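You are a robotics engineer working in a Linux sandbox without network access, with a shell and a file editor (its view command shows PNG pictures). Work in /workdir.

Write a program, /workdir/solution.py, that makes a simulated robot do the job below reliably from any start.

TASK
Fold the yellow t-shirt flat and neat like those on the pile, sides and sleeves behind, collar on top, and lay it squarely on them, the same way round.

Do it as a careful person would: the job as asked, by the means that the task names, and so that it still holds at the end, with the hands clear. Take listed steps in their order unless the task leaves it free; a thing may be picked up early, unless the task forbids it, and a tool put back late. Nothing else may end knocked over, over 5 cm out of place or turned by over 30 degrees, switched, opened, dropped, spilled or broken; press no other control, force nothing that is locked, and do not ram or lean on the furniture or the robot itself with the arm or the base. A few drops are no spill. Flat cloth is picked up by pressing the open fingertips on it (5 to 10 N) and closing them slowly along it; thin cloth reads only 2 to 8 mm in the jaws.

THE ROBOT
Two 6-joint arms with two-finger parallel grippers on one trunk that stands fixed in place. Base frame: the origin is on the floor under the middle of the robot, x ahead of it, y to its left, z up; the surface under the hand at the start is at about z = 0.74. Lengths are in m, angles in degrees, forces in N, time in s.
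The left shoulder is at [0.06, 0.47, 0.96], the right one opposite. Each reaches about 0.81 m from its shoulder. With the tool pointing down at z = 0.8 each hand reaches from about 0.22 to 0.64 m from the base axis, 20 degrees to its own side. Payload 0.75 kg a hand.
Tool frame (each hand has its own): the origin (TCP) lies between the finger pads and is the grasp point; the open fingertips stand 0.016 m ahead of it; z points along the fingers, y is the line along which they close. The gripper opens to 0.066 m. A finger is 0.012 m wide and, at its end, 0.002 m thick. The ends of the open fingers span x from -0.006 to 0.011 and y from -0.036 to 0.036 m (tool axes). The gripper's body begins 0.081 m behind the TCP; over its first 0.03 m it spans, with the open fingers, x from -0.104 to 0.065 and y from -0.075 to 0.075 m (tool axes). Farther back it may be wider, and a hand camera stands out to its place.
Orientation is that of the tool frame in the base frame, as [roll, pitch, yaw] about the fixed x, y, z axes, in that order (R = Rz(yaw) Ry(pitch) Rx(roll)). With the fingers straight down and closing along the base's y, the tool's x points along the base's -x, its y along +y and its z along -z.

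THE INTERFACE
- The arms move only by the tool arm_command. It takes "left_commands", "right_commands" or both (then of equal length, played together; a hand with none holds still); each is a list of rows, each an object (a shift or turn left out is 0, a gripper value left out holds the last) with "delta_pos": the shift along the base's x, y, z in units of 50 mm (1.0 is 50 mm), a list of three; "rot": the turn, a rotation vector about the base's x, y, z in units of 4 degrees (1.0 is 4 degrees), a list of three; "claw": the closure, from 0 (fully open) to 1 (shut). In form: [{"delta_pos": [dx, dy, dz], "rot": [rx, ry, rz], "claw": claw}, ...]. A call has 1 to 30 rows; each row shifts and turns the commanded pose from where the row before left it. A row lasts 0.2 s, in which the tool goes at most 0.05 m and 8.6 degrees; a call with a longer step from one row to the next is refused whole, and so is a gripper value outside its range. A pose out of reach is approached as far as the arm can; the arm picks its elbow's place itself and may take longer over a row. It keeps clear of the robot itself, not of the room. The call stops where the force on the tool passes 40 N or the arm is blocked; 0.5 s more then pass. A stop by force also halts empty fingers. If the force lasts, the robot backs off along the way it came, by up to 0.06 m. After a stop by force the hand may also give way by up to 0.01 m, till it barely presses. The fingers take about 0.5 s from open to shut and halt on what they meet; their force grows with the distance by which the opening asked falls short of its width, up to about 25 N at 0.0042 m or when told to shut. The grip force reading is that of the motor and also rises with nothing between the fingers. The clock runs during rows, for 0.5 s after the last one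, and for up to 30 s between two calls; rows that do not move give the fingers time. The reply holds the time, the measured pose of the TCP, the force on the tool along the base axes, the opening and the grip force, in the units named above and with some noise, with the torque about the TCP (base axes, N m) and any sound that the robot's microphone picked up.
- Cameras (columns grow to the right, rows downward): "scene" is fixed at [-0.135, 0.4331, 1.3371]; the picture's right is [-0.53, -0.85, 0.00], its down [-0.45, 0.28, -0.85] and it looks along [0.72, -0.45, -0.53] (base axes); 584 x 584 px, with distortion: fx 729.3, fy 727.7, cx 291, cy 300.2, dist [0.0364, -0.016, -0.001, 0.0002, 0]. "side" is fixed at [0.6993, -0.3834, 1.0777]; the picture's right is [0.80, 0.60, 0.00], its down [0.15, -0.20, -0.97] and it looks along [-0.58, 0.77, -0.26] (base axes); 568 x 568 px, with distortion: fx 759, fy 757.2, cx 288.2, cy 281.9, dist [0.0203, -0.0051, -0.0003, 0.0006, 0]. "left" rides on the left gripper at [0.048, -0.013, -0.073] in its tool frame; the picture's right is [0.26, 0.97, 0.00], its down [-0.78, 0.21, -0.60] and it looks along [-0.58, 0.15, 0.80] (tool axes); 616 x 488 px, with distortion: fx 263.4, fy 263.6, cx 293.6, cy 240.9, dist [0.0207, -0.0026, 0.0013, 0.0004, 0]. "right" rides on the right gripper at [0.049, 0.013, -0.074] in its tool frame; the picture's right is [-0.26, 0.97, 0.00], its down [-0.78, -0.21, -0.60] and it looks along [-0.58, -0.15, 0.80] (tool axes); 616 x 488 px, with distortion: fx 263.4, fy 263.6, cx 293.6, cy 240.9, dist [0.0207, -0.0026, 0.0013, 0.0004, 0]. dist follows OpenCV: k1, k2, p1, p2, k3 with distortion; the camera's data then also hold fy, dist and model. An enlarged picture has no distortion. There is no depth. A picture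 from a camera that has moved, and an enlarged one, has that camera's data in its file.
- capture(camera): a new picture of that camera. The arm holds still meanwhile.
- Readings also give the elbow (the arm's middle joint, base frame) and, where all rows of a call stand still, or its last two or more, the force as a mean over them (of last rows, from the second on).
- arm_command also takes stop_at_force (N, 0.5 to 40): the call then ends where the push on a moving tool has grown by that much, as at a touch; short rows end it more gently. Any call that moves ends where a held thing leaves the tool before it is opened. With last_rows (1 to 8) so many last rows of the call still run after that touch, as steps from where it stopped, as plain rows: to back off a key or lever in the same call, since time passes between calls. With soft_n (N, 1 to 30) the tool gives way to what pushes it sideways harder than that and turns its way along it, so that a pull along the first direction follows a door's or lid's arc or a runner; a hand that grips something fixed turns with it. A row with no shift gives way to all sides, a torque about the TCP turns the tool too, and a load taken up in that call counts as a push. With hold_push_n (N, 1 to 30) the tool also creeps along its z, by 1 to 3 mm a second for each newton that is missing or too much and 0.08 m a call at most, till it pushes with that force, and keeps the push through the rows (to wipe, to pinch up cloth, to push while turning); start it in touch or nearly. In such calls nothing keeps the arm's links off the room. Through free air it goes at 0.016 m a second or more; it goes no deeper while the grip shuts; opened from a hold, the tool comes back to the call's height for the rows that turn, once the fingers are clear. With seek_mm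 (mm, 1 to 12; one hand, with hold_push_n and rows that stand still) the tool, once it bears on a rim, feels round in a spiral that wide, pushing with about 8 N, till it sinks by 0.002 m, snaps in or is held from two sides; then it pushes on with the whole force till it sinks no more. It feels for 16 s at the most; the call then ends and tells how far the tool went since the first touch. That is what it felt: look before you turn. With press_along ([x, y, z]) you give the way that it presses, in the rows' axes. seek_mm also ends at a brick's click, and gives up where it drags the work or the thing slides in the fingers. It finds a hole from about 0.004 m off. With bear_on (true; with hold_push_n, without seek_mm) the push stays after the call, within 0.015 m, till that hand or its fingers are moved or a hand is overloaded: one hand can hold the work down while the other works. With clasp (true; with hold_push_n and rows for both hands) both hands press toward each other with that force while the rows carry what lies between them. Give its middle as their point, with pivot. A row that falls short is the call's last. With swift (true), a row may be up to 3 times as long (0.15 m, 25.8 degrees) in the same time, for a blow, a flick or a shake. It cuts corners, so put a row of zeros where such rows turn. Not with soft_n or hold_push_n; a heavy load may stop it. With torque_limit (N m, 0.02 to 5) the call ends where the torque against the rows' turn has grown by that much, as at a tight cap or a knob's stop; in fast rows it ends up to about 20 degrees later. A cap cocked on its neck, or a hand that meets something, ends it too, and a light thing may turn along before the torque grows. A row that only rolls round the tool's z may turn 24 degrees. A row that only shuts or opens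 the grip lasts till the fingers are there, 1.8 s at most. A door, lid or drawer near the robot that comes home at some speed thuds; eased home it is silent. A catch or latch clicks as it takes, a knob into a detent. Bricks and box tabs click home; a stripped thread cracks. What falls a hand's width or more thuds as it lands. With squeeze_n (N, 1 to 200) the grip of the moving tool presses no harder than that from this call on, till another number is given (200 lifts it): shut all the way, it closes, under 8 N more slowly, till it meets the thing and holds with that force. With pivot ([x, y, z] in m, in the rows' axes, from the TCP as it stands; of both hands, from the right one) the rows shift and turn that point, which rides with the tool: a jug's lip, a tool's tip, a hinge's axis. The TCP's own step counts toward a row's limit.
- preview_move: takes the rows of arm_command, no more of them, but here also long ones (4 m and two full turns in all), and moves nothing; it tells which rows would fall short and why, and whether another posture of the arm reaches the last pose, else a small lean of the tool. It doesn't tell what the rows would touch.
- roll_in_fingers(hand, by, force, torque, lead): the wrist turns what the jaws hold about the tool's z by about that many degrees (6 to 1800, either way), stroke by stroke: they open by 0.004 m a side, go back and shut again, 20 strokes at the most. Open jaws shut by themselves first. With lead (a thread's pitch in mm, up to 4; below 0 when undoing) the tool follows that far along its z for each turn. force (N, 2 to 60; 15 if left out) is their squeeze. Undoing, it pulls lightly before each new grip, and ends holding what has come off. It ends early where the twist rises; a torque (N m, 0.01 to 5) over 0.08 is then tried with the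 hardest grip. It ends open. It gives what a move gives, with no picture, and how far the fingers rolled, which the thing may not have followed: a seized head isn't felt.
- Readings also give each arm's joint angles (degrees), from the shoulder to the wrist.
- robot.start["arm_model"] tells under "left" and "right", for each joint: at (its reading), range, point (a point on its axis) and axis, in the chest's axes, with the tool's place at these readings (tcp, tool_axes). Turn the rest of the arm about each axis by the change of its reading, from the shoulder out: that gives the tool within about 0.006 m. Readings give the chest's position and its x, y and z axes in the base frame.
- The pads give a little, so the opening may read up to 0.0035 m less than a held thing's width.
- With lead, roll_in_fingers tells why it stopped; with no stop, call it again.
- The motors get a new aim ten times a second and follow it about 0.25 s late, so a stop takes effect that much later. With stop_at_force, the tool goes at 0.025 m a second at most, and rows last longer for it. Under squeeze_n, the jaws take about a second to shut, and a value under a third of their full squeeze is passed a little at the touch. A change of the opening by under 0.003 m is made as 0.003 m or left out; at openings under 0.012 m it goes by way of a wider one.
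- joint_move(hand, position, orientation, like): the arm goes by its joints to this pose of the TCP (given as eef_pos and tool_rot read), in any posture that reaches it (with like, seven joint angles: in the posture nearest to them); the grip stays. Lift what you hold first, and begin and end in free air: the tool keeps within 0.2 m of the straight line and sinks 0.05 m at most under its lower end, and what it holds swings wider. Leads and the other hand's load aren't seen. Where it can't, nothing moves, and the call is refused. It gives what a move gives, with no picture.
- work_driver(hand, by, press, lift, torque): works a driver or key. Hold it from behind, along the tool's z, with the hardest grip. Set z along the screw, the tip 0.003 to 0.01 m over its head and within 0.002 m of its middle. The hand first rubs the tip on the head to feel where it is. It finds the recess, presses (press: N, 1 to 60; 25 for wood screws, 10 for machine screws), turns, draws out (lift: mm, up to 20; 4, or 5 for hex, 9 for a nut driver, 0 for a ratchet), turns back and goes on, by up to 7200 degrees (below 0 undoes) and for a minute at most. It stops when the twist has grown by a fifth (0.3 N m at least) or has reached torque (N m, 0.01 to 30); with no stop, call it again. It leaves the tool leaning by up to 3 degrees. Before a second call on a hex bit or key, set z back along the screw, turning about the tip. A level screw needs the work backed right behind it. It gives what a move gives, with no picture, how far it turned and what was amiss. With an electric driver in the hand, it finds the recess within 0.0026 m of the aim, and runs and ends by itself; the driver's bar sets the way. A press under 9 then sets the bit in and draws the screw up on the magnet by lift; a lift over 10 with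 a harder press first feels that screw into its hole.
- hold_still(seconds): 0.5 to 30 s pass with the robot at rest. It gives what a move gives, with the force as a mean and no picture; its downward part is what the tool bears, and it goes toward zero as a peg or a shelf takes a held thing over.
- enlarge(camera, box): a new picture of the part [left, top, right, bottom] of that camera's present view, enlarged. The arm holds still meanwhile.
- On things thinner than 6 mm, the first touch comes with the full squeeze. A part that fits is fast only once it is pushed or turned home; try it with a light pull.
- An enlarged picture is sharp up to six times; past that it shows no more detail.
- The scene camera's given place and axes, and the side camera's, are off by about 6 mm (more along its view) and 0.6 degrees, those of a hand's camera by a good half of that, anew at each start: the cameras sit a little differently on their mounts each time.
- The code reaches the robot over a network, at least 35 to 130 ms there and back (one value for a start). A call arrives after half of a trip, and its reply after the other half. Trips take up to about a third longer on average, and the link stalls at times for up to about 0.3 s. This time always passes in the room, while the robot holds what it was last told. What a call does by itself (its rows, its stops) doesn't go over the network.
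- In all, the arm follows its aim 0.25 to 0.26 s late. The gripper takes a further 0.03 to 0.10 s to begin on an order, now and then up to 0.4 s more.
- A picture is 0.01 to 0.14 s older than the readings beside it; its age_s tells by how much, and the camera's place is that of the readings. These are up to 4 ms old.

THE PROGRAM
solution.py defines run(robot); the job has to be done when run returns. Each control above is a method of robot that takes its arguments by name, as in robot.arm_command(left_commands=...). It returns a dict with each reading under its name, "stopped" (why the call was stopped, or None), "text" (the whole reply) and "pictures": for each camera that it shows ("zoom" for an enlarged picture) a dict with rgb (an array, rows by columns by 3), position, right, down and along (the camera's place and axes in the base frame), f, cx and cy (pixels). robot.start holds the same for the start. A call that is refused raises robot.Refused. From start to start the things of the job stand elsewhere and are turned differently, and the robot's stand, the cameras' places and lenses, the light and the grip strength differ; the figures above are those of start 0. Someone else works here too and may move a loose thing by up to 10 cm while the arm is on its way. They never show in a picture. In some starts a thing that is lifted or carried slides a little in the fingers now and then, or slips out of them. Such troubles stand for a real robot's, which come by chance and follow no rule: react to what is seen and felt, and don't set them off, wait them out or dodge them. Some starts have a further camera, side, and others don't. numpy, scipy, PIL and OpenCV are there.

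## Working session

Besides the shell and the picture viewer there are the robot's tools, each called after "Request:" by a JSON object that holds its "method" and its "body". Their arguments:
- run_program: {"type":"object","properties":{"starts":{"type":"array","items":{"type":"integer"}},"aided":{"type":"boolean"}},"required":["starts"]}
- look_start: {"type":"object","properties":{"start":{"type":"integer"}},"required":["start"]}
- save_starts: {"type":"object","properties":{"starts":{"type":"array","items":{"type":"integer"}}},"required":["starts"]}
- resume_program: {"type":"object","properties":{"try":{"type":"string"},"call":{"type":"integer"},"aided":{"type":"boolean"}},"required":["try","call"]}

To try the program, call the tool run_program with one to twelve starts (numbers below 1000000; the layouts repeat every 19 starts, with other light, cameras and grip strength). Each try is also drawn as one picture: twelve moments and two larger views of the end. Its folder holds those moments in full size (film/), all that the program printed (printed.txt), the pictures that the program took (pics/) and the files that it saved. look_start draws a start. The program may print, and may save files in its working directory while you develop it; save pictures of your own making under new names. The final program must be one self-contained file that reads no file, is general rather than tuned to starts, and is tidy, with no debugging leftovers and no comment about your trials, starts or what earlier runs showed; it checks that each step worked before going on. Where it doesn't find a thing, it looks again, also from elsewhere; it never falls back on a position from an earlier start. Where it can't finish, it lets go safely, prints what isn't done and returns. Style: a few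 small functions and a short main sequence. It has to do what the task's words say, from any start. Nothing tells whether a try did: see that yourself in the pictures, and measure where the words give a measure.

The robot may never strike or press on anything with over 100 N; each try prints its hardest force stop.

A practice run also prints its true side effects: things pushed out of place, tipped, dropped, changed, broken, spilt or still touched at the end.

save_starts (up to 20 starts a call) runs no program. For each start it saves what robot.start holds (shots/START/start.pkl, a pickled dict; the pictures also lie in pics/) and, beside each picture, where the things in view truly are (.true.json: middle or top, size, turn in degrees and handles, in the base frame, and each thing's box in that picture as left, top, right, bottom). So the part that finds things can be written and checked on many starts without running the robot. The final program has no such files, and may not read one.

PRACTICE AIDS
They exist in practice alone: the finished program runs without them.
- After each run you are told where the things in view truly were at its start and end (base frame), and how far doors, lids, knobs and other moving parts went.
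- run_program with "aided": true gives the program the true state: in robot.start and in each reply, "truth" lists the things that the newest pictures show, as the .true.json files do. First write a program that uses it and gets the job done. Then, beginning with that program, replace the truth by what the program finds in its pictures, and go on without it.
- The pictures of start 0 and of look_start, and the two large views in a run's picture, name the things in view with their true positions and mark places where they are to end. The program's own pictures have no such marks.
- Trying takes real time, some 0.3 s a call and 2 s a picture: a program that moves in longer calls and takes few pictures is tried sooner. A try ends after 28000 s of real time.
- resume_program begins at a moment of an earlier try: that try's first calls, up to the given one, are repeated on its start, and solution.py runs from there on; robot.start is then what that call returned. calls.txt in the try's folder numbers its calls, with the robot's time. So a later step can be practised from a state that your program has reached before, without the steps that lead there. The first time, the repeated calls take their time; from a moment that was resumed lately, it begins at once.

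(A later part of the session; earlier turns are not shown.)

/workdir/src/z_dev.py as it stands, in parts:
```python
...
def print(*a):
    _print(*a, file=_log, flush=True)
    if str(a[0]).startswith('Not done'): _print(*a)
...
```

View /workdir/pics/m.png

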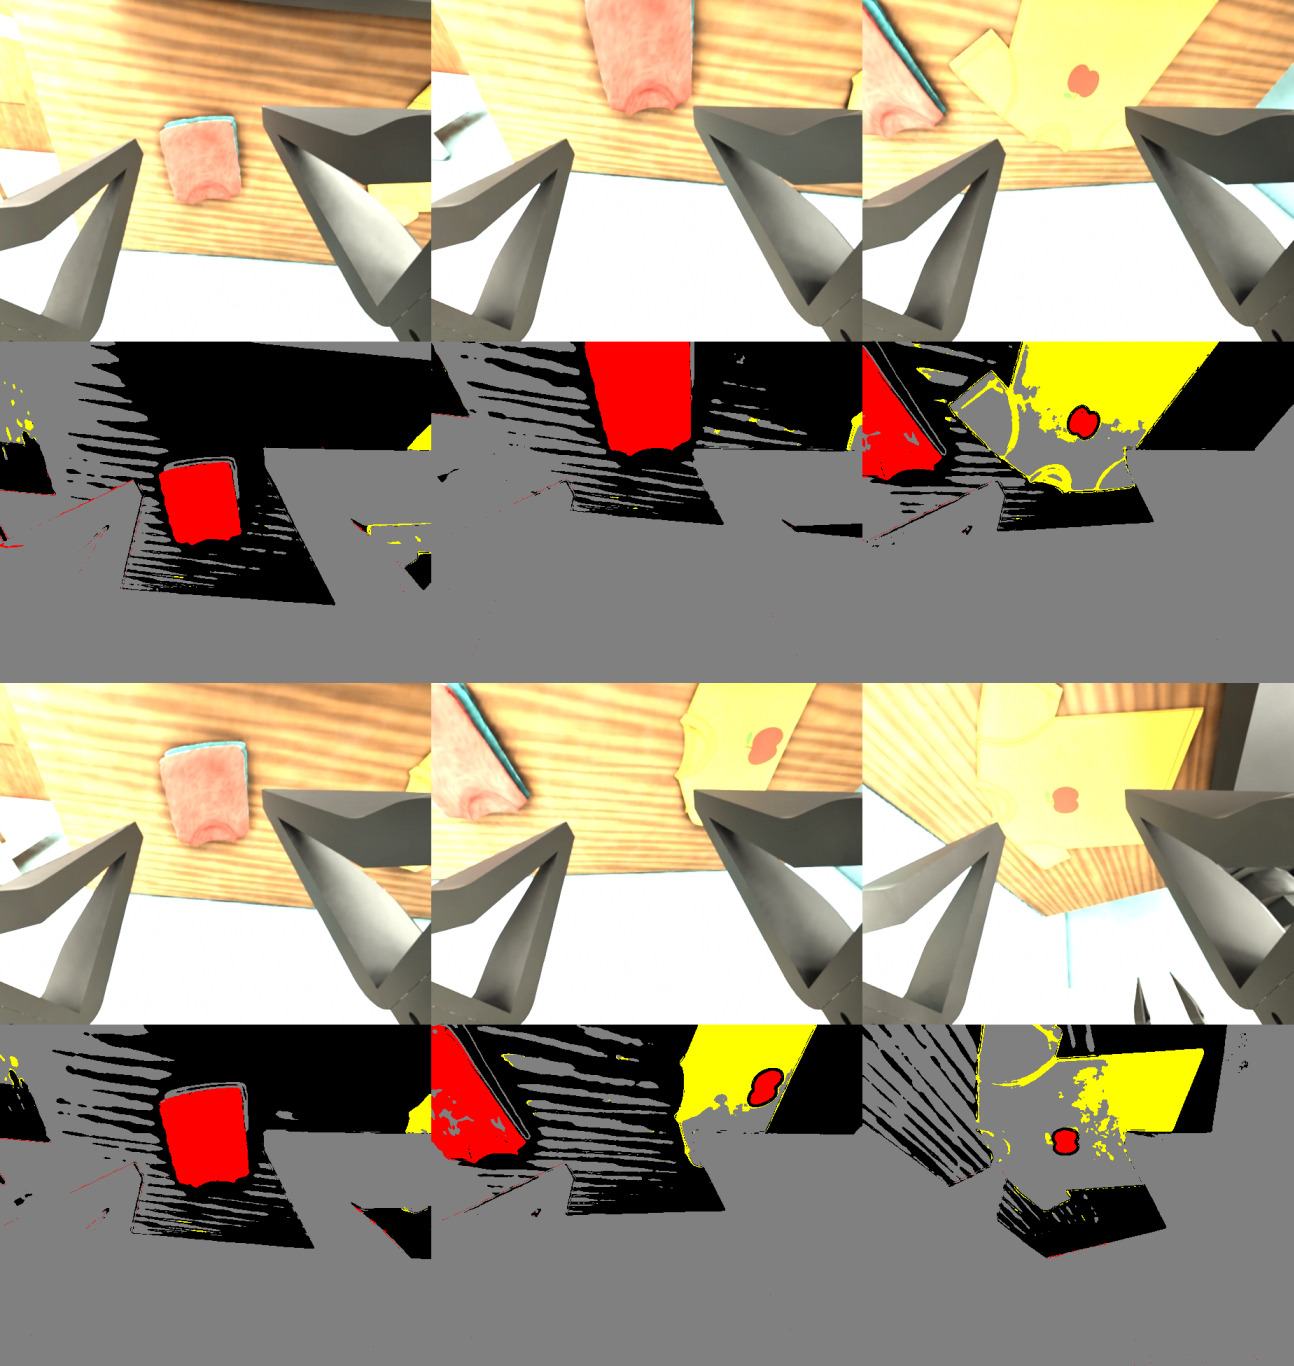

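```bash
cd /workdir; ls; wc -l src/*.py; cat src/a_base.py
```

```text
dev
pics
runs
shots
solution.py
src
start0
   391 src/a_base.py
   346 src/a_o1.py
   350 src/a_o4.py
   376 src/a_o5.py
   376 src/a_o6.py
   381 src/a_o7.py
   334 src/a_s1.py
   298 src/b_o1.py
   309 src/b_o2.py
   366 src/b_o3.py
   370 src/b_o4.py
   393 src/b_o5.py
   394 src/b_o6.py
   413 src/b_o7.py
   287 src/b_old.py
   326 src/b_s1.py
   413 src/b_steps.py
    20 src/d1.py
    18 src/d2.py
    49 src/e1.py
    13 src/inj.py
    13 src/res.py
     3 src/v1.py
     3 src/v2.py
   106 src/x1.py
    33 src/x2.py
    33 src/x3.py
    53 src/y1.py
    79 src/z_dev.py
  6546 total
"""Fold the yellow t-shirt like those on the pile and lay it on them.

Both hands lift the shirt across its middle and lay it down with the hem behind. They then lift it along
its right fold line and lay it on the pile in a zigzag, which puts both sides and sleeves behind. The left
hand doesn't reach the pile, so the pile is slid toward the middle for this and slid back afterwards.
All collars are taken to point roughly away from the robot.

Lengths are in m and angles in degrees. On a shirt, u runs from the hem to the collar and v to the left.
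A pose is a place for the fingertips with a yaw and a lean; a key gives a pose for each hand that moves.
"""
import contextlib

import cv2
import numpy as np
from scipy.optimize import least_squares
from scipy.spatial.transform import Rotation as Rot

HANDS = ("left", "right")
SIDE = {"left": 1, "right": -1}
SHOULDER = {"left": np.array([0.06, 0.47, 0.96]), "right": np.array([0.06, -0.47, 0.96])}
TABLE = 0.74
TIP = 0.016                         # fingertips ahead of the TCP
WRIST, WRIST_REACH = 0.216, 0.58    # the wrist behind the fingertips, and at most from the shoulder
OPEN, EMPTY, FIRM = 0.066, 0.0012, 0.0026   # openings: wide, shut on nothing, shut on enough cloth
DOWN = [0, 0, -1]

HALF_OUTLINE = np.array([(0, 0.166), (0.261, 0.166), (0.246, 0.203), (0.341, 0.262), (0.398, 0.168),
                         (0.439, 0.064), (0.450, 0.056), (0.439, 0.033), (0.435, 0)])
OUTLINE = np.vstack([HALF_OUTLINE, HALF_OUTLINE[-2::-1] * [1, -1]])
LENGTH = 0.45
MIDDLE, FOLD = 0.216, 0.09          # the u of the fold across and the v of the side folds
PILE_SIZE, PILE_HEIGHT = np.array([0.229, 0.189]), 0.042
HEIGHTS = {"open": 0.003, "halved": 0.005, "red": 0.036, "folded": 0.056}   # of each outline over the table

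CELL, MAP_CORNER, MAP_SHAPE = 0.002, np.array([0.1, -0.8]), (400, 750)      # the map of the table
FINGERS = [[(-1.3, 0.18), (-0.36, -0.22), (-0.2, -0.12), (-0.37, 1), (-1.3, 1)],
           [(0.25, -0.4), (1.3, -0.43), (1.3, 1), (0.78, 1), (0.25, -0.19)]]   # in the right camera's view


class Failed(Exception):
    """A step can't be done."""


class Interrupted(Exception):
    """A step went wrong in a way that a fresh start may mend."""


def unit(heading):
    return np.array([np.cos(np.radians(heading)), np.sin(np.radians(heading))])


class Frame:
    """A place and a heading on the table."""

    def __init__(self, origin, heading):
        self.origin, self.heading = np.array(origin[:2], float), heading
        self.axes = np.array([unit(heading), unit(heading + 90)])

    def at(self, u, v, height=0.0):
        return np.r_[self.origin + np.array([u, v]) @ self.axes, TABLE + height]

    def local(self, points):
        return (np.asarray(points)[..., :2] - self.origin) @ self.axes.T

    def shifted(self, u, v, turn=0):
        return Frame(self.at(u, v), self.heading + turn)

    def near(self, other, within):
        """Whether x, y and heading all differ by less than is given."""
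        return all(np.abs(np.r_[self.origin - other.origin, self.heading - other.heading]) < within)


# ---------------------------------------------------------------- moving

def pose(point, yaw, lean=(0, 0)):
    """Fingertips at a point, pointing down, turned by yaw and leaning by so many degrees toward x and y."""
    return np.r_[point, yaw, lean].astype(float)


def rotation(p):
    return Rot.from_rotvec([p[5], -p[4], 0], degrees=True) * Rot.from_euler("yz", [180, p[3]], degrees=True)


def in_reach(hand, p, way=None):
    """The pose, leaning away from the shoulder (along a way, if given) as far as the arm needs."""
    out = p[:2] - SHOULDER[hand][:2]
    way = out / np.linalg.norm(out) if way is None else way * np.sign(way @ out)
    p = p.copy()
    for _ in range(70):
        if np.linalg.norm(p[:3] - WRIST * rotation(p).apply([0, 0, 1]) - SHOULDER[hand]) <= WRIST_REACH:
            break
        p[4:] += way
    return p


def raised(key, by):
    return {h: p + [0, 0, by, 0, 0, 0] for h, p in key.items()}


def split_long(rows):
    """The same rows, each split where one hand's is longer than a row may be."""
    out = {h: [] for h in rows}
    for both in zip(*rows.values()):
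        parts = 1 + int(max(max(np.linalg.norm(r["delta_pos"]), np.linalg.norm(r["rot"]) / 2.1) for r in both))
        for h, r in zip(rows, both):
            out[h] += [{**r, **{k: [x / parts for x in r[k]] for k in ("delta_pos", "rot")}}] * parts
    return out


class Arms:
    """Moves the hands through true poses, allowing for what their readings are off by."""

    def __init__(self, robot):
        self.robot, self.now = robot, robot.start
        self.model = robot.start["arm_model"]
        self.error = {h: np.zeros(10) for h in HANDS}   # four joint angles, TCP shift, camera shift
        self.aim, self.pose = {}, {}                    # last commanded, in the readings' terms and in true ones
        self.settle(HANDS)

    def axes(self, hand):
        """Present axes of the joints that turn the arm, bend it, roll the forearm and roll the tool."""
        turn, axes, model = Rot.identity(), [], self.model[hand]
        for axis, at, angle in zip(model["axis"], model["at"], self.now[hand + "_joint angles"]):
            axes.append(turn.apply(axis))
            turn = Rot.from_rotvec(axes[-1] * (angle - at), degrees=True) * turn
        return np.array(axes)[[0, 1, 4, 6]]

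    def place(self, hand):
        """Where the fingertips are."""
        turn = Rot.from_euler("xyz", self.now[hand + "_tool_rot"], degrees=True)
        turn = Rot.from_rotvec(self.error[hand][:4] @ self.axes(hand)) * turn
        return self.now[hand + "_eef_pos"] + self.error[hand][4:7] + turn.apply([0, 0, TIP])

    def width(self, hand):
        return self.now[hand + "_grip_width"]

    def settle(self, hands):
        """Go on from where the hands are read to be."""
        for h in hands:
            turn = Rot.from_euler("xyz", self.now[h + "_tool_rot"], degrees=True)
            x, y, z = turn.apply([0, 0, 1])
            p = pose(self.place(h), 0, unit(np.degrees(np.arctan2(y, x))) * np.degrees(np.arccos(min(-z, 1))))
            yaw = (rotation(p).inv() * turn).as_rotvec(degrees=True)[2]
            last = self.pose[h][3] if h in self.pose else 0
            p[3] = last + (180 - yaw - last) % 360 - 180
            self.aim[h], self.pose[h] = (np.array(self.now[h + "_eef_pos"]), turn), p

    def send(self, rows, **options):
        self.now = self.robot.arm_command(**{h + "_commands": r for h, r in rows.items()}, **options)
        if self.now["stopped"]:
            self.settle(rows)
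            raise Interrupted(self.now["stopped"])
        return self.now["text"]

    def row(self, hand, p, opening):
        """The command that leads from the last pose to this one."""
        place = p[:3] - rotation(p).apply([0, 0, TIP]) - self.error[hand][4:7]
        turn = Rot.from_rotvec(-self.error[hand][:4] @ self.axes(hand)) * rotation(p)
        (last_place, last_turn), self.aim[hand], self.pose[hand] = self.aim[hand], (place, turn), p
        shift, spin = place - last_place, (turn * last_turn.inv()).as_rotvec(degrees=True)
        return {"delta_pos": (shift / 0.05).tolist(), "rot": (spin / 4).tolist(),
                **({} if opening is None else {"claw": 1 - opening / OPEN})}

    def move(self, *keys, step=0.045, opening=None, **options):
        """Go through keys, by at most a step in each row."""
        rows = {h: [] for h in keys[0]}
        for key in keys:
            ends = {h: (self.pose[h], in_reach(h, p)) for h, p in key.items()}
            count = max(int(max(np.linalg.norm((b - a)[:3]) / step, np.linalg.norm((b - a)[3:]) / 7)) + 1
                        for a, b in ends.values())
            for h, (a, b) in ends.items():
                rows[h] += [self.row(h, a + (b - a) * (i + 1) / count, opening) for i in range(count)]
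        rows = split_long(rows)
        replies = [self.send({h: r[i:i + 30] for h, r in rows.items()}, **options)
                   for i in range(0, max(map(len, rows.values())), 30)]
        if "out of reach" in "".join(replies):
            self.settle(rows)

    def follow(self, *keys, axes, **options):
        """Go through keys, making up along each axis for that share of how far the soft joints now lag."""
        lag = {h: np.r_[np.clip(self.pose[h][:3] - self.place(h), -0.015, 0.015) * axes, 0, 0, 0] for h in keys[0]}
        self.move(*[{h: p + lag[h] for h, p in key.items()} for key in keys], **options)

    def trim(self, key):
        """Make up for what the soft joints leave sideways between the hands and their poses."""
        for _ in range(2):
            miss = {h: (p[:3] - self.place(h)) * (1, 1, 0) for h, p in key.items()}
            if max(np.linalg.norm(m) for m in miss.values()) < 0.002:
                break
            self.move({h: self.pose[h] + np.r_[m, 0, 0, 0] for h, m in miss.items()})

    def press(self, hands, force, row=None, count=1):
        self.send({h: [row or {}] * count for h in hands}, hold_push_n=force, press_along=DOWN)
        self.level(hands)

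    def level(self, hands):
        """Go on from the height that pressing has led to."""
        for h in hands:
            self.aim[h][0][2] = self.now[h + "_eef_pos"][2]
            self.pose[h][2] = self.place(h)[2]

    def touch(self, hands, force):
        """Creep down till the fingers bear on what is under them."""
        for count in (4, 2, 2, 2, 2):
            before = {h: self.place(h)[2] for h in hands}
            self.press(hands, force, count=count)
            if all(before[h] - self.place(h)[2] < 0.0015 and self.now[h + "_wrist_force"][2] > force for h in hands):
                break


# ---------------------------------------------------------------- seeing

def log_colours(rgb):
    """Logarithms of red, green and blue; burnt-out red is made up from how much bluer than wood a pixel is."""
    r, g, b = cv2.split(np.log(cv2.GaussianBlur(rgb.astype(np.float32), (0, 0), 0.8) + 6))
    full = np.log(256)
    brown = (r - g > 0.05) & (g < full) & (0.2 < g - b) & (g - b < 0.7)
    bluer = (np.median((g - b)[brown]) if brown.any() else 0.4) - (g - b)
    guess = g + np.interp(bluer, [-0.25, -0.12, 0.07, 0.12], [0, 0.35, 0.35, 0.8])
    return np.where((r > full) & (g < full), np.maximum(r, guess), r), g, b


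def sort_colours(rgb, fingers):
    """For each thing looked for, a picture that is 1 on it, -1 on what lies round it and near 0 elsewhere."""
    r, g, b = log_colours(rgb)
    yellow = (g - b > 0.45) & (g - b - 1.4 * (r - g) > 0.25)
    red = (r - g > 0.5) & (r - 2 * g + b > 0.35)
    teal = g - r > 0.35
    wood = (g - b > 0.14) & (r - g > 0.12) & (r > np.log(45)) & ~yellow & ~red
    signs = {"yellow": (yellow, wood | teal), "red": (red, wood | teal), "folded": (yellow, wood | teal | red)}
    return {name: np.select([own, fingers == 1, around], [1, 0, -1], -0.05).astype(np.float32)
            for name, (own, around) in signs.items()}


def blobs(mask):
    """The mask without its specks, and the outlines of what is left."""
    mask = cv2.morphologyEx(mask.astype(np.uint8), cv2.MORPH_OPEN, np.ones((3, 3), np.uint8))
    return mask, cv2.findContours(mask, cv2.RETR_EXTERNAL, cv2.CHAIN_APPROX_NONE)[0]


class View:
    """A hand camera's picture, sorted by colour, with the readings that go with it."""

    def __init__(self, arms, hand):
        self.hand, self.axes, self.tcp = hand, arms.axes(hand), np.array(arms.now[hand + "_eef_pos"])
        picture = arms.robot.capture(camera=hand)["pictures"][hand]
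        self.position = np.array(picture["position"])
        self.frame = np.array([picture[k] for k in ("right", "down", "along")])
        self.lens = np.array([[picture["f"], 0, picture["cx"]],
                              [0, picture.get("fy", picture["f"]), picture["cy"]], [0, 0, 1]])
        self.dist = np.array(picture.get("dist", np.zeros(5)), float)
        fingers = np.zeros(picture["rgb"].shape[:2], np.uint8)
        for finger in FINGERS:
            corners = np.array(finger) * [-SIDE[hand], 1] * picture["f"] + self.lens[:2, 2]
            cv2.fillPoly(fingers, [corners.astype(np.int32)], 1)
        self.seen = sort_colours(picture["rgb"], fingers)

    def camera(self, error):
        """The camera's true place and axes."""
        turn = Rot.from_rotvec(error[:4] @ self.axes)
        place = self.tcp + error[4:7] + turn.apply(self.position - self.tcp + error[7:] @ self.frame)
        return place, turn.apply(self.frame)

    def edge_rays(self):
        """Rays, in the camera's axes, to where yellow cloth borders on the table."""
        pixels = [np.zeros((0, 2))]
        for line in (c[:, 0].astype(float) for c in blobs(self.seen["yellow"] == 1)[1] if cv2.contourArea(c) > 200):
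            out = (np.roll(line, -3, 0) - np.roll(line, 3, 0))[:, ::-1] * [-1, 1]
            out /= np.linalg.norm(out, axis=1, keepdims=True) + 1e-9
            col, row = np.round(line + 5 * out).astype(int).T + 6
            pixels.append((line + 0.5 * out)[np.pad(self.seen["yellow"] == -1, 6)[row, col]])
        pixels = np.vstack(pixels)[::6]
        if not len(pixels):
            return np.zeros((0, 3))
        return np.c_[cv2.undistortPoints(pixels[:, None], self.lens, self.dist)[:, 0], np.ones(len(pixels))]

    def votes(self, error, colour, height):
        """A map of the plane at this height: above 0 where it shows the colour, below where it doesn't."""
        place, frame = self.camera(error)
        x, y = (np.indices(MAP_SHAPE, np.float32).T * CELL + (MAP_CORNER - place[:2]).astype(np.float32)).T
        drop = TABLE + height - place[2]
        right, down, along = (a[0] * x + a[1] * y + a[2] * drop for a in frame)
        a, b = right / np.maximum(along, 1e-3), down / np.maximum(along, 1e-3)
        r2 = np.minimum(a * a + b * b, 4)
        bulge = 1 + self.dist[0] * r2 + self.dist[1] * r2 * r2
        col, row = (np.clip(c * bulge * self.lens[i, i] + self.lens[i, 2], -9, 9999).astype(np.float32)
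                    for i, c in enumerate((a, b)))
        steepness = drop ** 2 / (drop ** 2 + x * x + y * y)
        return cv2.remap(self.seen[colour], col, row, cv2.INTER_LINEAR) * steepness ** 4


class Patch:
    """The largest patch of a colour in some views, as seen from above."""

    def __init__(self, arms, views, colour, height):
        self.colour, self.height = colour, height
        votes = self.votes(arms, views)
        mask, lines = blobs(votes > 0)
        line = max(lines, key=cv2.contourArea, default=np.zeros((1, 1, 2), np.int32))
        filled = cv2.drawContours(np.zeros_like(mask), [line], -1, 1, cv2.FILLED)
        self.centre = np.argwhere(filled).mean(0) * CELL + MAP_CORNER
        self.mask, self.clear = mask & filled, (votes < 0).astype(np.uint8) & (1 - filled)
        sure = cv2.dilate(self.clear, np.ones((7, 7), np.uint8))[line[:, 0, 1], line[:, 0, 0]] > 0
        self.edge = line[sure, 0, ::-1] * CELL + MAP_CORNER
        self.area = filled.sum() * CELL ** 2
        self.whole = self.area > 0.015 and sure.mean() > 0.85

    def votes(self, arms, views):
        return sum(view.votes(arms.error[view.hand], self.colour, self.height) for view in views)

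    def moved(self, arms, views):
        """Whether newer views show the patch's edge elsewhere."""
        votes = self.votes(arms, views)
        inside, beside = (cv2.erode(m, np.ones((13, 13), np.uint8)) == 1 for m in (self.mask, self.clear))
        return (inside & (votes < -0.1) | beside & (votes > 0.1)).sum() * CELL ** 2 > 0.0006


def outside(points):
    """How far each point (u, v) lies outside the open shirt's outline."""
    corners = OUTLINE @ [1, 1j]
    sides, off = np.roll(corners, -1) - corners, (points @ [1, 1j])[:, None] - corners
    distance = abs(off - np.clip((off / sides).real, 0, 1) * sides).min(1)
    encircled = abs(np.angle((off - sides) * off.conj()).sum(1)) > np.pi
    return np.where(encircled, -distance, distance)


def fit_shirt(patch, headings, halved=False):
    """The shirt's frame (at the hem's middle, were it open), with the u of its near end and its misfit."""
    points = patch.edge[::3]

    def misfit(x):
        uv = Frame(x, x[2]).local(points)
        return np.maximum(outside(uv), x[3] - uv[:, 0]) if halved else outside(uv)

    def fit(heading):
        guess = Frame(patch.centre, heading)
        x = np.r_[guess.at(guess.local(points)[:, 0].max() - LENGTH, 0)[:2], heading, halved * LENGTH / 2]
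        for soft in (0.01, 0.003):
            found = least_squares(misfit, x, x_scale=[0.01, 0.01, 2, 0.01], loss="cauchy", f_scale=soft, max_nfev=40)
            x = found.x
        return found

    x = min(map(fit, headings), key=lambda found: found.cost).x
    shirt = Frame(x, x[2])
    shirt.end, shirt.misfit = x[3], np.percentile(np.abs(misfit(x)), 80)
    return shirt


def outside_box(middle, size, points):
    """How far each point lies outside a rectangle."""
    return (np.abs(middle.local(points)) - size / 2).max(1)


def fit_box(patch, heading):
    """The frame (at its middle) and size of the rectangle round a patch, square to its sides."""
    def misfit(x):
        return outside_box(Frame(x, x[2]), x[3:], patch.edge[::2])

    def bounds(heading):
        low, high = np.percentile(Frame((0, 0), heading).local(patch.edge), [0.5, 99.5], axis=0)
        return np.r_[Frame((0, 0), heading).at(*(low + high) / 2)[:2], heading, high - low]

    x = min((bounds(heading + turn) for turn in range(-45, 45, 2)), key=lambda x: x[3] * x[4])
    x = bounds(least_squares(misfit, x, x_scale=[0.01, 0.01, 2, 0.01, 0.01], loss="cauchy", f_scale=0.003).x[2])
    box = Frame(x, x[2])
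    box.size = x[3:]
    return box


def calibrate(arms, shirt, views):
    """What each hand's readings are off by, from views of the shirt lying open."""
    spread = np.tile(np.r_[np.radians([1.5, 1.5, 2.5, 2.5]), [0.003] * 3, 0.003, 0.003, 0.007], 2)
    seen = [(view, view.edge_rays()) for view in views]

    def errors(x):
        return dict(zip(HANDS, (x[:20] * spread).reshape(2, 10)))

    def cost(x, soft):
        frame, off = shirt.shifted(x[20] / 100, x[21] / 100, x[22]), []
        for view, rays in seen:
            place, axes = view.camera(errors(x)[view.hand])
            rays = rays @ axes
            ahead = rays * ((TABLE + HEIGHTS["open"] - place[2]) / np.minimum(rays[:, 2:], -0.05))
            off.append(outside(frame.local(place + ahead)) / np.linalg.norm(ahead, axis=1) / 0.012)
        off = np.concatenate(off)
        return np.r_[off / (1 + (off / soft) ** 2) ** 0.25, x[:20], x[20:] / 20]

    x = np.zeros(23)
    for soft in (3, 0.4):
        x = least_squares(cost, x, args=(soft,), max_nfev=8).x
    return errors(x)
```

```bash
cd /workdir; cat src/b_steps.py
```

```text
# ---------------------------------------------------------------- looking

SHIRT_LANES = {"left": 0.2, "right": -0.1}
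REST = {"left": pose((0.36, 0.3, 1.05), -20), "right": pose((0.36, -0.4, 1.05), 20)}


def look(arms, key):
    arms.move(key, key, opening=OPEN)
    return [View(arms, h) for h in key]


def scan(arms, lanes):
    """Views from three stops along a lane (its y) for each hand named."""
    stops = [(0.33, -12), (0.40, -3), (0.47, 6)]
    if np.mean([arms.pose[h][0] for h in lanes]) > 0.4:
        stops.reverse()
    return [view for x, lean in stops
            for view in look(arms, {h: pose((x, y, 1.095), -20 * SIDE[h], (lean, 0)) for h, y in lanes.items()})]


def find(arms, colour, height, lanes):
    """The patch of a colour and the views of it; looks from other lanes where it isn't seen whole."""
    views = []
    for shift in (0, -0.08, 0.08):
        views += scan(arms, {h: y + shift for h, y in lanes.items()})
        patch = Patch(arms, views, colour, height)
        if patch.whole:
            return patch, views
    raise Interrupted("the %s t-shirt isn't in full view" % colour)


def find_open_shirt(arms):
    """Measure the shirt as it lies open, and with it the hands' own errors."""
    patch, views = find(arms, "yellow", HEIGHTS["open"], SHIRT_LANES)
    views += look(arms, {h: pose((0.42, 0.07 + 0.23 * side, 1.07), -80 * side, (2, -10 * side))
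                         for h, side in SIDE.items()})
    shirt, known = fit_shirt(patch, range(-60, 61, 30)), arms.error
    arms.error = calibrate(arms, shirt, views)
    patch = Patch(arms, views, "yellow", HEIGHTS["open"])
    shirt = fit_shirt(patch, [shirt.heading]) if patch.whole else None
    note("open", shirt=shirt, misfit=shirt.misfit, patch=patch)
    if not shirt or shirt.misfit > 0.012:
        arms.error = known
        raise Interrupted("the yellow t-shirt doesn't lie open and flat")
    return shirt, patch


def find_halved_shirt(arms):
    patch, _ = find(arms, "yellow", HEIGHTS["halved"], SHIRT_LANES)
    shirt = fit_shirt(patch, range(-100, 21, 20), halved=True)
    note("half", shirt=shirt, fold=shirt.end, misfit=shirt.misfit, area=patch.area, patch=patch)
    if patch.area < 0.06 or shirt.misfit > 0.04 or abs(shirt.end - MIDDLE) > 0.04:
        raise Interrupted("the yellow t-shirt doesn't lie flat and folded in half")
    return shirt, patch


class Pile:
    """The pile's frame, kept up to date from pictures of the shirt on its top."""

    def __init__(self, arms):
        self.arms, self.colour = arms, "red"
        self.offset = (0, 0, 0)     # of the pile from the shirt on its top
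        self.home = None            # where it lay before it was first pushed
        self.frame = self.top = self.patch = None

    def measure(self):
        lane = min(self.frame.origin[1], -0.1) if self.frame else REST["right"][1]
        self.patch, _ = find(self.arms, self.colour, HEIGHTS[self.colour], {"right": lane})
        self.top = fit_box(self.patch, self.frame.heading if self.frame else 0)
        note("pile" if self.colour == "red" else "result", shirt=self.top, length=self.top.size[0], width=self.top.size[1], patch=self.patch)
        if self.colour == "red" and np.abs(self.top.size - PILE_SIZE).max() > 0.03:
            raise Interrupted("the pile's outline isn't clear")
        self.frame = self.top.shifted(*self.offset)

    def covered(self):
        """Go by the yellow shirt from now on; returns how far its corners lie off the pile's edges."""
        frame, self.colour = self.frame, "folded"
        self.measure()
        self.frame, self.offset = frame, (*self.top.local(frame.origin), frame.heading - self.top.heading)
        corners = [self.top.at(*self.top.size * (u, v)) for u in (-0.5, 0.5) for v in (-0.5, 0.5)]
        note("offset", at=frame.local(self.top.origin), turn=self.top.heading - frame.heading, corners=np.abs(frame.local(corners)) - PILE_SIZE / 2)
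        return np.abs(np.abs(frame.local(corners)) - PILE_SIZE / 2).max()


# ---------------------------------------------------------------- handling cloth

def approach(arms, key, patch, opening):
    """Bring the fingertips just over their places, if the patch still lies where it was seen."""
    if patch.moved(arms, look(arms, raised(key, 0.08))):
        raise Interrupted("the %s t-shirt has been moved" % patch.colour)
    arms.follow(raised(key, 0.012), axes=(0, 0, 0.5), step=0.025, opening=opening)
    arms.trim(key)


def pinch(arms, key, patch, opening):
    """Press the open fingertips on the cloth and shut them; a hand that gets too little tries again."""
    approach(arms, key, patch, opening)
    empty = key
    for force in (8, 9, 10):
        arms.touch(empty, force)
        arms.press(empty, force, {"claw": 1})
        note("pinch", widths=[arms.width(h) for h in key], miss=[arms.place(h) - key[h][:3] for h in key])
        empty = {h: p for h, p in key.items() if arms.width(h) < FIRM}
        if not empty:
            return
        arms.move(*[raised(empty, by) for by in (0.002, 0.002, 0.025, 0.012)], opening=opening + 0.005)
    raise Interrupted("the fingers missed the cloth")


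def carry(arms, *keys, step=0.03):
    """Go through keys and check that both hands still hold the cloth."""
    arms.move(*keys, step=step)
    if min(map(arms.width, HANDS)) < EMPTY:
        raise Interrupted("the cloth slipped from the fingers")


def let_go(arms, hands, opening, away):
    """Open a little, then draw the fingers out up and away."""
    start = {h: arms.pose[h] for h in hands}
    arms.move({h: p + np.r_[0.2 * away, 0, 0, 0, 0] for h, p in start.items()}, step=0.0015, opening=opening)
    arms.move(*[{h: p + np.r_[away, up, 0, 0, 0] for h, p in start.items()} for up in (0.04, 0.1)], step=0.025)


def withdraw(arms):
    """Put down what is held, and bring both hands up and to rest."""
    holding = [h for h in HANDS if EMPTY < arms.width(h) < 0.015]
    if holding:
        arms.move({h: raised(arms.pose, min(TABLE + 0.07 - arms.pose[h][2], 0))[h] for h in holding}, step=0.03)
        let_go(arms, holding, 0.03, np.zeros(2))
    arms.move({h: raised(arms.pose, max(TABLE + 0.2 - arms.pose[h][2], 0))[h] for h in HANDS}, REST, opening=OPEN)


def drag(arms, patch, start, goal, handles):
    """Turn and shift the cloth under both hands, which keep it taut; a short way back smooths it again."""
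    shift, turn = goal.origin - start.origin, goal.heading - start.heading

    def key(part, heights):
        frame, taut = Frame(start.origin + part * shift, start.heading + part * turn), 1 + 0.03 * min(1, 4 * part)
        return {h: pose(frame.at(*taut * np.array(handles[h]), heights[h]), frame.heading + 20) for h in HANDS}

    approach(arms, key(0, dict.fromkeys(HANDS, patch.height)), patch, 0.03)
    arms.touch(HANDS, 5)
    heights = {h: arms.pose[h][2] - TABLE for h in HANDS}
    count = int(max(abs(turn) / 4, np.linalg.norm(shift) / 0.02)) + 2
    parts = np.r_[np.linspace(0, 1.14, count)[1:], np.linspace(1.14, 0.99, 5)[1:]]
    arms.move(*[key(part, heights) for part in parts], hold_push_n=5, press_along=DOWN)
    arms.level(HANDS)
    arms.move(raised(arms.pose, 0.1))


# ---------------------------------------------------------------- sliding the pile
# A push goes ahead (1, -1, i or -i, as u + iv) so far, along an arc on which the pile turns (radians).

PUSH_LEAN = 14


def push_spot(ahead, far, turn):
    """Where on the pile's edge a push has to bear, as u + iv."""
    half = np.where(np.real(ahead) != 0, *PILE_SIZE) / 2
    return -ahead * (half + 0.009j * turn / (far + 1e-9))


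def rate_pushes(pile, goal, within, aheads, fars, turns):
    """The cost of each of many runs of pushes, and whether the right hand reaches its first one."""
    place, heading = complex(*pile.frame.origin), np.radians(pile.frame.heading)
    rightmost, cost, by_right = min(place.imag, goal.origin[1], -0.52) - 0.02, 0, []
    least_lean = -10 if pile.colour == "red" else 10

    def wrists(lean):
        back = WRIST * np.sin(np.radians(lean))
        return np.array([at + (spot - (back + gap) * ahead) * np.exp(1j * angle)
                         for at, angle, gap in ((*start, 0.04), (place, heading, 0))])

    def reach(hand, lean):
        return abs(wrists(lean) - complex(*SHOULDER[hand][:2]))

    for ahead, far, turn in zip(aheads, fars, turns):
        spot, start = push_spot(ahead, far, turn), (place, heading)
        place, heading = place + far * ahead * np.exp(1j * (heading + turn / 2)), heading + turn
        longest = WRIST_REACH - 0.015 * bool(by_right)
        left, strain = reach("left", 36).max(0) < longest, np.maximum(reach("left", 21).max(0) - longest, 0)
        right = (reach("right", least_lean).max(0) < longest) & (reach("right", PUSH_LEAN).min(0) > 0.16)
        free = ((wrists(25).real.min(0) > 0.18 + 0.07 * abs(ahead.imag)) & (place.real > 0.31)
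                & (rightmost < place.imag) & (place.imag < -0.08) & (abs(heading) < 0.8))
        effort = 3 + 3 * far + abs(turn) + abs(ahead.real) + 300 * strain * ~right
        cost = cost + (far > 0) * (effort + 1e6 * ~(free & (left | right)))
        by_right.append(right)
    misses = [place.real - goal.origin[0], place.imag - goal.origin[1], np.degrees(heading) - goal.heading]
    cost += sum(2 * (miss / most) ** 2 + 6 * (miss / most) ** 4 for miss, most in zip(misses, within))
    return cost, by_right[0]


def plan_push(pile, goal, within):
    """The hand for and the first of up to three pushes that bring the pile to a goal, bred from random ones."""
    rng, shape = np.random.default_rng(0), (3, 40000)
    aheads, bends = rng.choice([1j, -1j, 1, -1], shape, p=[0.4, 0.4, 0.1, 0.1]), rng.uniform(-1, 1, shape)
    fars = rng.uniform(0.02, 0.35, shape) * (rng.random(shape) < [[1], [0.8], [0.4]])
    best = np.arange(shape[1])
    for spread in (0, 0.25, 0.15, 0.08, 0.04):
        aheads, fars, bends = aheads[:, best], fars[:, best], bends[:, best]
        fars = np.clip(fars * np.exp(spread * rng.normal(size=shape)), 0.02 * (fars > 0), 0.35)
        bends = np.clip(bends + spread * rng.normal(size=shape), -1, 1)
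        turns = bends * fars * np.where(aheads.real == 0, 1, 0.5) * [[5], [4.2], [4.2]]
        cost, by_right = rate_pushes(pile, goal, within, aheads, fars, turns)
        best = np.tile(np.argsort(cost)[:1000], 40)
    i = best[0]
    note("plan", cost=cost[i], arcs=[[a.real, a.imag, f, np.degrees(t)] for a, f, t in zip(aheads[:, i], fars[:, i], turns[:, i]) if f])
    if cost[i] > 1e6:
        raise Failed("no hand reaches the pile to slide it")
    return "right" if by_right[i] else "left", aheads[0, i], fars[0, i], turns[0, i]


def arc(frame, ahead, far, turn):
    """The frames that a push leads through."""
    count, frames = int(far / 0.015) + 1, [frame]
    step = far * ahead / count / np.sinc(turn / 2 / np.pi) * np.exp(0.5j * turn / count)
    for _ in range(count):
        frames.append(frames[-1].shifted(step.real, step.imag, np.degrees(turn) / count))
    return frames


def feel_table(arms, hand):
    """Touch the table; returns the height at which the fingers glide just clear of it."""
    arms.touch([hand], 6)
    note("z0", z=arms.place(hand)[2] - TABLE)
    if arms.place(hand)[2] - TABLE > 0.029:
        raise Interrupted("the fingers don't get down to the table")
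    return max(arms.place(hand)[2] - TABLE + 0.006, 0.005)


def push(arms, pile, hand, ahead, far, turn):
    """Push the pile by the foot of one edge with the open fingers."""
    spot, frames, lean = push_spot(ahead, far, turn), arc(pile.frame, ahead, far, turn), PUSH_LEAN

    def key(frame, gap, height):
        at, yaw = spot - gap * ahead, frame.heading + 90 * ahead.imag
        way = np.array([ahead.real, ahead.imag]) @ frame.axes
        return {hand: in_reach(hand, pose(frame.at(at.real, at.imag, height), yaw, lean * way), way)}

    if hand == "left":
        lean = max(lean, np.linalg.norm(key(frames[-1], 0, 0)[hand][4:]))
        arms.move({"right": REST["right"]})
    note("push", hand=SIDE[hand], ahead=[ahead.real, ahead.imag], far=far, aside=0, turn=np.degrees(turn), goal=frames[-1])
    approach(arms, key(frames[0], 0.04, 0.002), pile.patch, OPEN)
    glide = feel_table(arms, hand)
    arms.move(key(frames[0], 0.04, glide + 0.025), key(frames[0], 0.035, glide + 0.01))
    arms.follow(key(frames[0], 0.016, glide), axes=(0.5, 0.5, 0.5))
    pile.home = pile.home or pile.frame
    for i in range(0, len(frames), 3):
        height, high = arms.pose[hand][2] - TABLE, arms.place(hand)[2] - TABLE - glide
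        note("z", z=high + glide, lag=height - high - glide, f=np.round(arms.now[hand + "_wrist_force"]))
        if high > 0.006 and i > 0:      # fingers that sink while they push jam the pile: back off to sink
            arms.move(key(frames[i - 1], 0.022, height))
            height -= high
            arms.move(key(frames[i - 1], 0.022, height))
        heights = np.linspace(height, height + max(-0.8 * high, 0.0005), 4)[1:]
        pile.frame = frames[i:i + 3][-1]
        arms.follow(*[key(frame, 0, z) for frame, z in zip(frames[i:i + 3], heights)], axes=(0.5, 0.5, 0))
    note("pushed", miss=arms.place(hand) - key(frames[-1], 0, 0)[hand][:3], lean=np.linalg.norm(arms.pose[hand][4:]))
    arms.follow(key(frames[-1], 0.035, glide + 0.01), key(frames[-1], 0.04, 0.12), axes=(0, 0, 1))
    if hand == "left":
        arms.move({"left": REST["left"]})


def slide_pile(arms, pile, goal, within):
    """Push and measure the pile till it lies near a goal."""
    for tries in range(7):
        if pile.frame.near(goal, np.multiply(within, 1 + 0.1 * max(tries - 3, 0))):
            return
        push(arms, pile, *plan_push(pile, goal, within))
        pile.measure()
    if not pile.frame.near(goal, np.multiply(within, 1.4)):
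        raise Failed("the pile won't slide to its place")


# ---------------------------------------------------------------- the steps

HALVED = Frame((0.33, 0.1), 0)      # the middle of the fold across, once it is made
TURNED = Frame((0.45, 0.16), -85)   # the middle of the halved shirt, when its right fold line is picked up


def fold_in_half(arms):
    """Lift the shirt across its middle and lay it down toward the robot, with the hem behind."""
    shirt, patch = find_open_shirt(arms)

    def key(frame, u, height, tip=0, half=0.152):
        return {h: in_reach(h, pose(frame.at(u, side * half, height), frame.heading - 90 * side,
                                    np.array([tip, -8 * side]) @ frame.axes), frame.axes[0])
                for h, side in SIDE.items()}

    pinch(arms, key(shirt, MIDDLE, HEIGHTS["open"], half=0.15), patch, 0.045)
    carry(arms, key(shirt, MIDDLE + 0.03, 0.13), key(HALVED, 0.24, 0.27), step=0.04)
    note("hang1", widths=[arms.width(h) for h in HANDS], z=[arms.place(h)[2] for h in HANDS])
    carry(arms, *[key(HALVED, u, z, 10) for u, z in ((0.22, 0.205), (0.13, 0.155), (0.03, 0.05), (0, 0.012))])
    note("laid", widths=[arms.width(h) for h in HANDS])
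    let_go(arms, HANDS, 0.025, -0.012 * HALVED.axes[0])


def turn_shirt(arms, within=(0.03, 0.025, 12)):
    """Slide the halved shirt round till both hands reach its right fold line and the pile has room."""
    for _ in range(4):
        shirt, patch = find_halved_shirt(arms)
        middle = shirt.shifted(0.33, 0)
        if middle.near(TURNED, within):
            return shirt, patch
        drag(arms, patch, middle, TURNED, {"left": (-0.06, 0.11), "right": (0.04, -0.11)})
    raise Failed("the yellow t-shirt won't slide round")


def fetch_pile(arms, pile):
    """Slide the pile to where both hands reach over it."""
    arms.move(REST)
    pile.measure()
    goal = Frame((np.clip((pile.home or pile.frame).origin[0] - 0.04, 0.39, 0.42), -0.12), -18)
    slide_pile(arms, pile, goal, (0.03, 0.018, 13))


def left_hand_offset(arms, pile):
    """How far (u, v) the left hand, at the end of its reach, sees the pile off the right hand's measure."""
    top = pile.top
    low = in_reach("left", pose(top.at(-0.094, -0.01, PILE_HEIGHT + 0.03), top.heading, np.array([14, 15]) @ top.axes))
    arms.move({"right": REST["right"]})
    views = look(arms, {"left": low + np.r_[-0.04 * top.axes[0], 0.09, 0, 0, 0]})
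    arms.move({"left": REST["left"]})
    edge = Patch(arms, views, "red", HEIGHTS["red"]).edge
    if len(edge) < 60:
        raise Interrupted("the left hand doesn't see the pile")
    found = least_squares(lambda x: outside_box(top.shifted(*x), top.size, edge), np.zeros(3),
                          x_scale=[0.01, 0.01, 2], loss="cauchy", f_scale=0.003)
    note("leftsees", fit=found.x, n=len(edge))
    if np.abs(found.x[:2]).max() > 0.045:
        raise Interrupted("the pile has been moved")
    return np.clip(found.x[:2], [-0.018, -0.03], [0.01, 0.03])


def fold_onto_pile(arms, pile):
    """Lift the shirt by its right fold line, lay its left side on the pile and bring the rest back over it."""
    fetch_pile(arms, pile)
    ahead, aside = left_hand_offset(arms, pile)
    shirt, patch = turn_shirt(arms, (0.045, 0.04, 18))
    ends = {"left": shirt.end + 0.02, "right": min(0.39, 2 * shirt.end - 0.03)}     # the right hand holds the hem too
    top = pile.frame.shifted(0.012 + 0.8 * ahead, 0.001, -3.3).shifted(-PILE_SIZE[0] / 2 - shirt.end, 0)
    between = Frame((shirt.at(0.3, 0) + top.at(0.3, 0)) / 2, (shirt.heading + top.heading) / 2).shifted(-0.3, 0)

    def key(frame, v, height, tip=0, skew=0, taut=0.002, way=None):
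        return {h: in_reach(h, pose(frame.at(u - SIDE[h] * taut, v + skew * (h == "left"), height), frame.heading,
                                    np.array([4 + 10 * SIDE[h], tip]) @ frame.axes), way) for h, u in ends.items()}

    def over(v, height, tip=0, skew=0):
        return key(top, v, PILE_HEIGHT + height, tip, skew + aside)

    pinch(arms, key(shirt, -FOLD - 0.007, HEIGHTS["halved"], skew=0.012, taut=0, way=shirt.axes[0]), patch, 0.05)
    carry(arms, key(shirt, 0.03 - FOLD, 0.15), key(shirt, -0.04, 0.25), key(between, 0, 0.385), over(-0.08, 0.35),
          step=0.04)
    note("hang2", widths=[arms.width(h) for h in HANDS], miss=[arms.place(h) - arms.pose[h][:3] for h in HANDS], lean=[np.linalg.norm(arms.pose[h][4:]) for h in HANDS])
    # The stiff folded end leads on a shallow slope, so that it trails on the pile and doesn't buckle.
    carry(arms, over(-0.078, 0.335), over(-0.034, 0.278, skew=0.008), over(0.02, 0.25, skew=0.016),
          over(0.119, 0.19, skew=0.037))
    carry(arms, over(0.06, 0.125, tip=10), over(0.01, 0.075, tip=15), over(-0.053, 0.048, tip=15))
    arms.follow(over(-0.07, 0.02, tip=15, skew=-0.009), axes=(0.7, 0.7, 0.7), step=0.02)
    note("on pile", widths=[arms.width(h) for h in HANDS], lean=[arms.pose[h][4:] @ top.axes.T for h in HANDS])
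    let_go(arms, HANDS, 0.03, -0.015 * top.axes[1])
    arms.move({"left": REST["left"]})


def pat_flat(arms, pile):
    """Pat the folded end flat and check that the shirt lies squarely on the pile."""
    pile.covered()
    u, heading = 0.016 - pile.top.size[0] / 2, pile.top.heading
    arms.move(*[{"right": pose(pile.top.at(u, v, PILE_HEIGHT + 0.004 + up), heading)}
                for v in (0.048, 0.02, -0.015, -0.048) for up in (0.05, 0.01, 0, 0, 0.04, 0.07)])
    if pile.covered() > 0.025:
        raise Failed("the yellow t-shirt doesn't lie squarely on the pile")


def return_pile(arms, pile):
    """Slide the pile back to where it lay and take the hands away."""
    if pile.home:
        pile.measure()
        slide_pile(arms, pile, pile.home, (0.025, 0.025, 15))
    withdraw(arms)


def attempt(step, arms, *things):
    """Do a step, letting go and starting it afresh where it is interrupted; tells whether it got done."""
    for _ in range(4):
        try:
            step(arms, *things)
            return True
        except (Failed, Interrupted, arms.robot.Refused) as error:
            why = error
            note("again: %s" % error)
        with contextlib.suppress(Interrupted, arms.robot.Refused):
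            arms.settle(HANDS)
            withdraw(arms)
        if isinstance(why, Failed):
            break
    print("Not done: %s (%s)." % (step.__name__.replace("_", " "), why))
    return False


def run(robot):
    arms = Arms(robot)
    pile = Pile(arms)
    folded = (attempt(fold_in_half, arms)
              and attempt(turn_shirt, arms)
              and attempt(fold_onto_pile, arms, pile)
              and attempt(pat_flat, arms, pile))
    attempt(return_pile, arms, pile)
    if not folded:
        print("Not done: the yellow t-shirt doesn't lie neatly folded on the pile.")
```

```bash
cd /workdir; cat dev/cls.py; cat src/final.sh; cat src/mk.sh; ls runs | tail -5; ls runs/052* | head -30
```

```text
import sys,cv2,numpy as np,runpy
g=runpy.run_path('/workdir/src/a_base.py'); I=[]
for f in sys.argv[1:]:
    im=cv2.imread(f); s=g['sort_colours'](im[:,:,::-1],np.zeros(im.shape[:2],np.uint8))
    o=np.full_like(im,128); o[s['folded']==-1]=(0,0,0); o[s['red']==1]=(0,0,255); o[s['yellow']==1]=(0,255,255)
    I.append(np.vstack([im,o]))
cv2.imwrite('/workdir/pics/m.png',cv2.resize(np.hstack(I),None,fx=0.7,fy=0.7,interpolation=cv2.INTER_AREA))
#!/bin/bash
cd /workdir/src; cat a_base.py b_steps.py | grep -vE '^\s*note\(' > ../solution.py; python -m py_compile ../solution.py; rm -rf ../__pycache__
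#!/bin/bash
cd /workdir/src; cat a_base.py b_steps.py z_dev.py $@ > ../solution.py; python -c "import ast;ast.parse(open('/workdir/solution.py').read())"
052_start164
052_start169
052_start170
052_start171
052_start187
runs/052_start153:
calls.txt
film
film.png
log.txt
map_01_open.png
map_05_half.png
map_06_half.png
map_07_pile.png
map_16_pile.png
map_26_pile.png
map_28_half.png
map_32_result.png
map_34_result.png
map_36_result.png
map_44_result.png
map_53_result.png
map_62_result.png
pics
printed.txt
solution.py

runs/052_start156:
calls.txt
film
film.png
log.txt
map_01_open.png
map_05_half.png
map_06_half.png
```

```bash
cd /workdir; ls runs/052_start169/pics | head -80; cat runs/052_start169/printed.txt | tail -20
```

```text
000_left.json
000_left.png
000_right.json
000_right.png
000_scene.json
000_scene.png
000_side.json
000_side.png
002_left.json
002_left.png
003_right.json
003_right.png
005_left.json
005_left.png
006_right.json
006_right.png
008_left.json
008_left.png
009_right.json
009_right.png
012_left.json
012_left.png
013_right.json
013_right.png
017_left.json
017_left.png
018_right.json
018_right.png
020_left.json
020_left.png
021_right.json
021_right.png
023_left.json
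023_left.png
024_right.json
024_right.png
027_left.json
027_left.png
028_right.json
028_right.png
030_left.json
030_left.png
031_right.json
031_right.png
048_left.json
048_left.png
049_right.json
049_right.png
051_left.json
051_left.png
052_right.json
052_right.png
054_left.json
054_left.png
055_right.json
055_right.png
058_left.json
058_left.png
059_right.json
059_right.png
071_left.json
071_left.png
072_right.json
072_right.png
075_left.json
075_left.png
076_right.json
076_right.png
078_left.json
078_left.png
079_right.json
079_right.png
083_right.json
083_right.png
085_right.json
085_right.png
087_right.json
087_right.png
089_right.json
089_right.png
Not done: fold onto pile (the red t-shirt isn't in full view).
Not done: the yellow t-shirt doesn't lie neatly folded on the pile.
```

```bash
cd /workdir; python dev/cls.py runs/052_start169/pics/{006_right,052_right,075_left,085_right}.png; python - <<'E'
import cv2,numpy as np
for f in ['006_right','052_right','085_right']:
    im=cv2.imread(f'/workdir/runs/052_start169/pics/{f}.png')[:,:,::-1]
    print(f,[(im[...,c]>=250).mean().round(2) for c in range(3)])
E
```

```text
006_right [np.float64(0.64), np.float64(0.49), np.float64(0.28)]
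052_right [np.float64(0.66), np.float64(0.48), np.float64(0.28)]
085_right [np.float64(0.63), np.float64(0.4), np.float64(0.25)]
```

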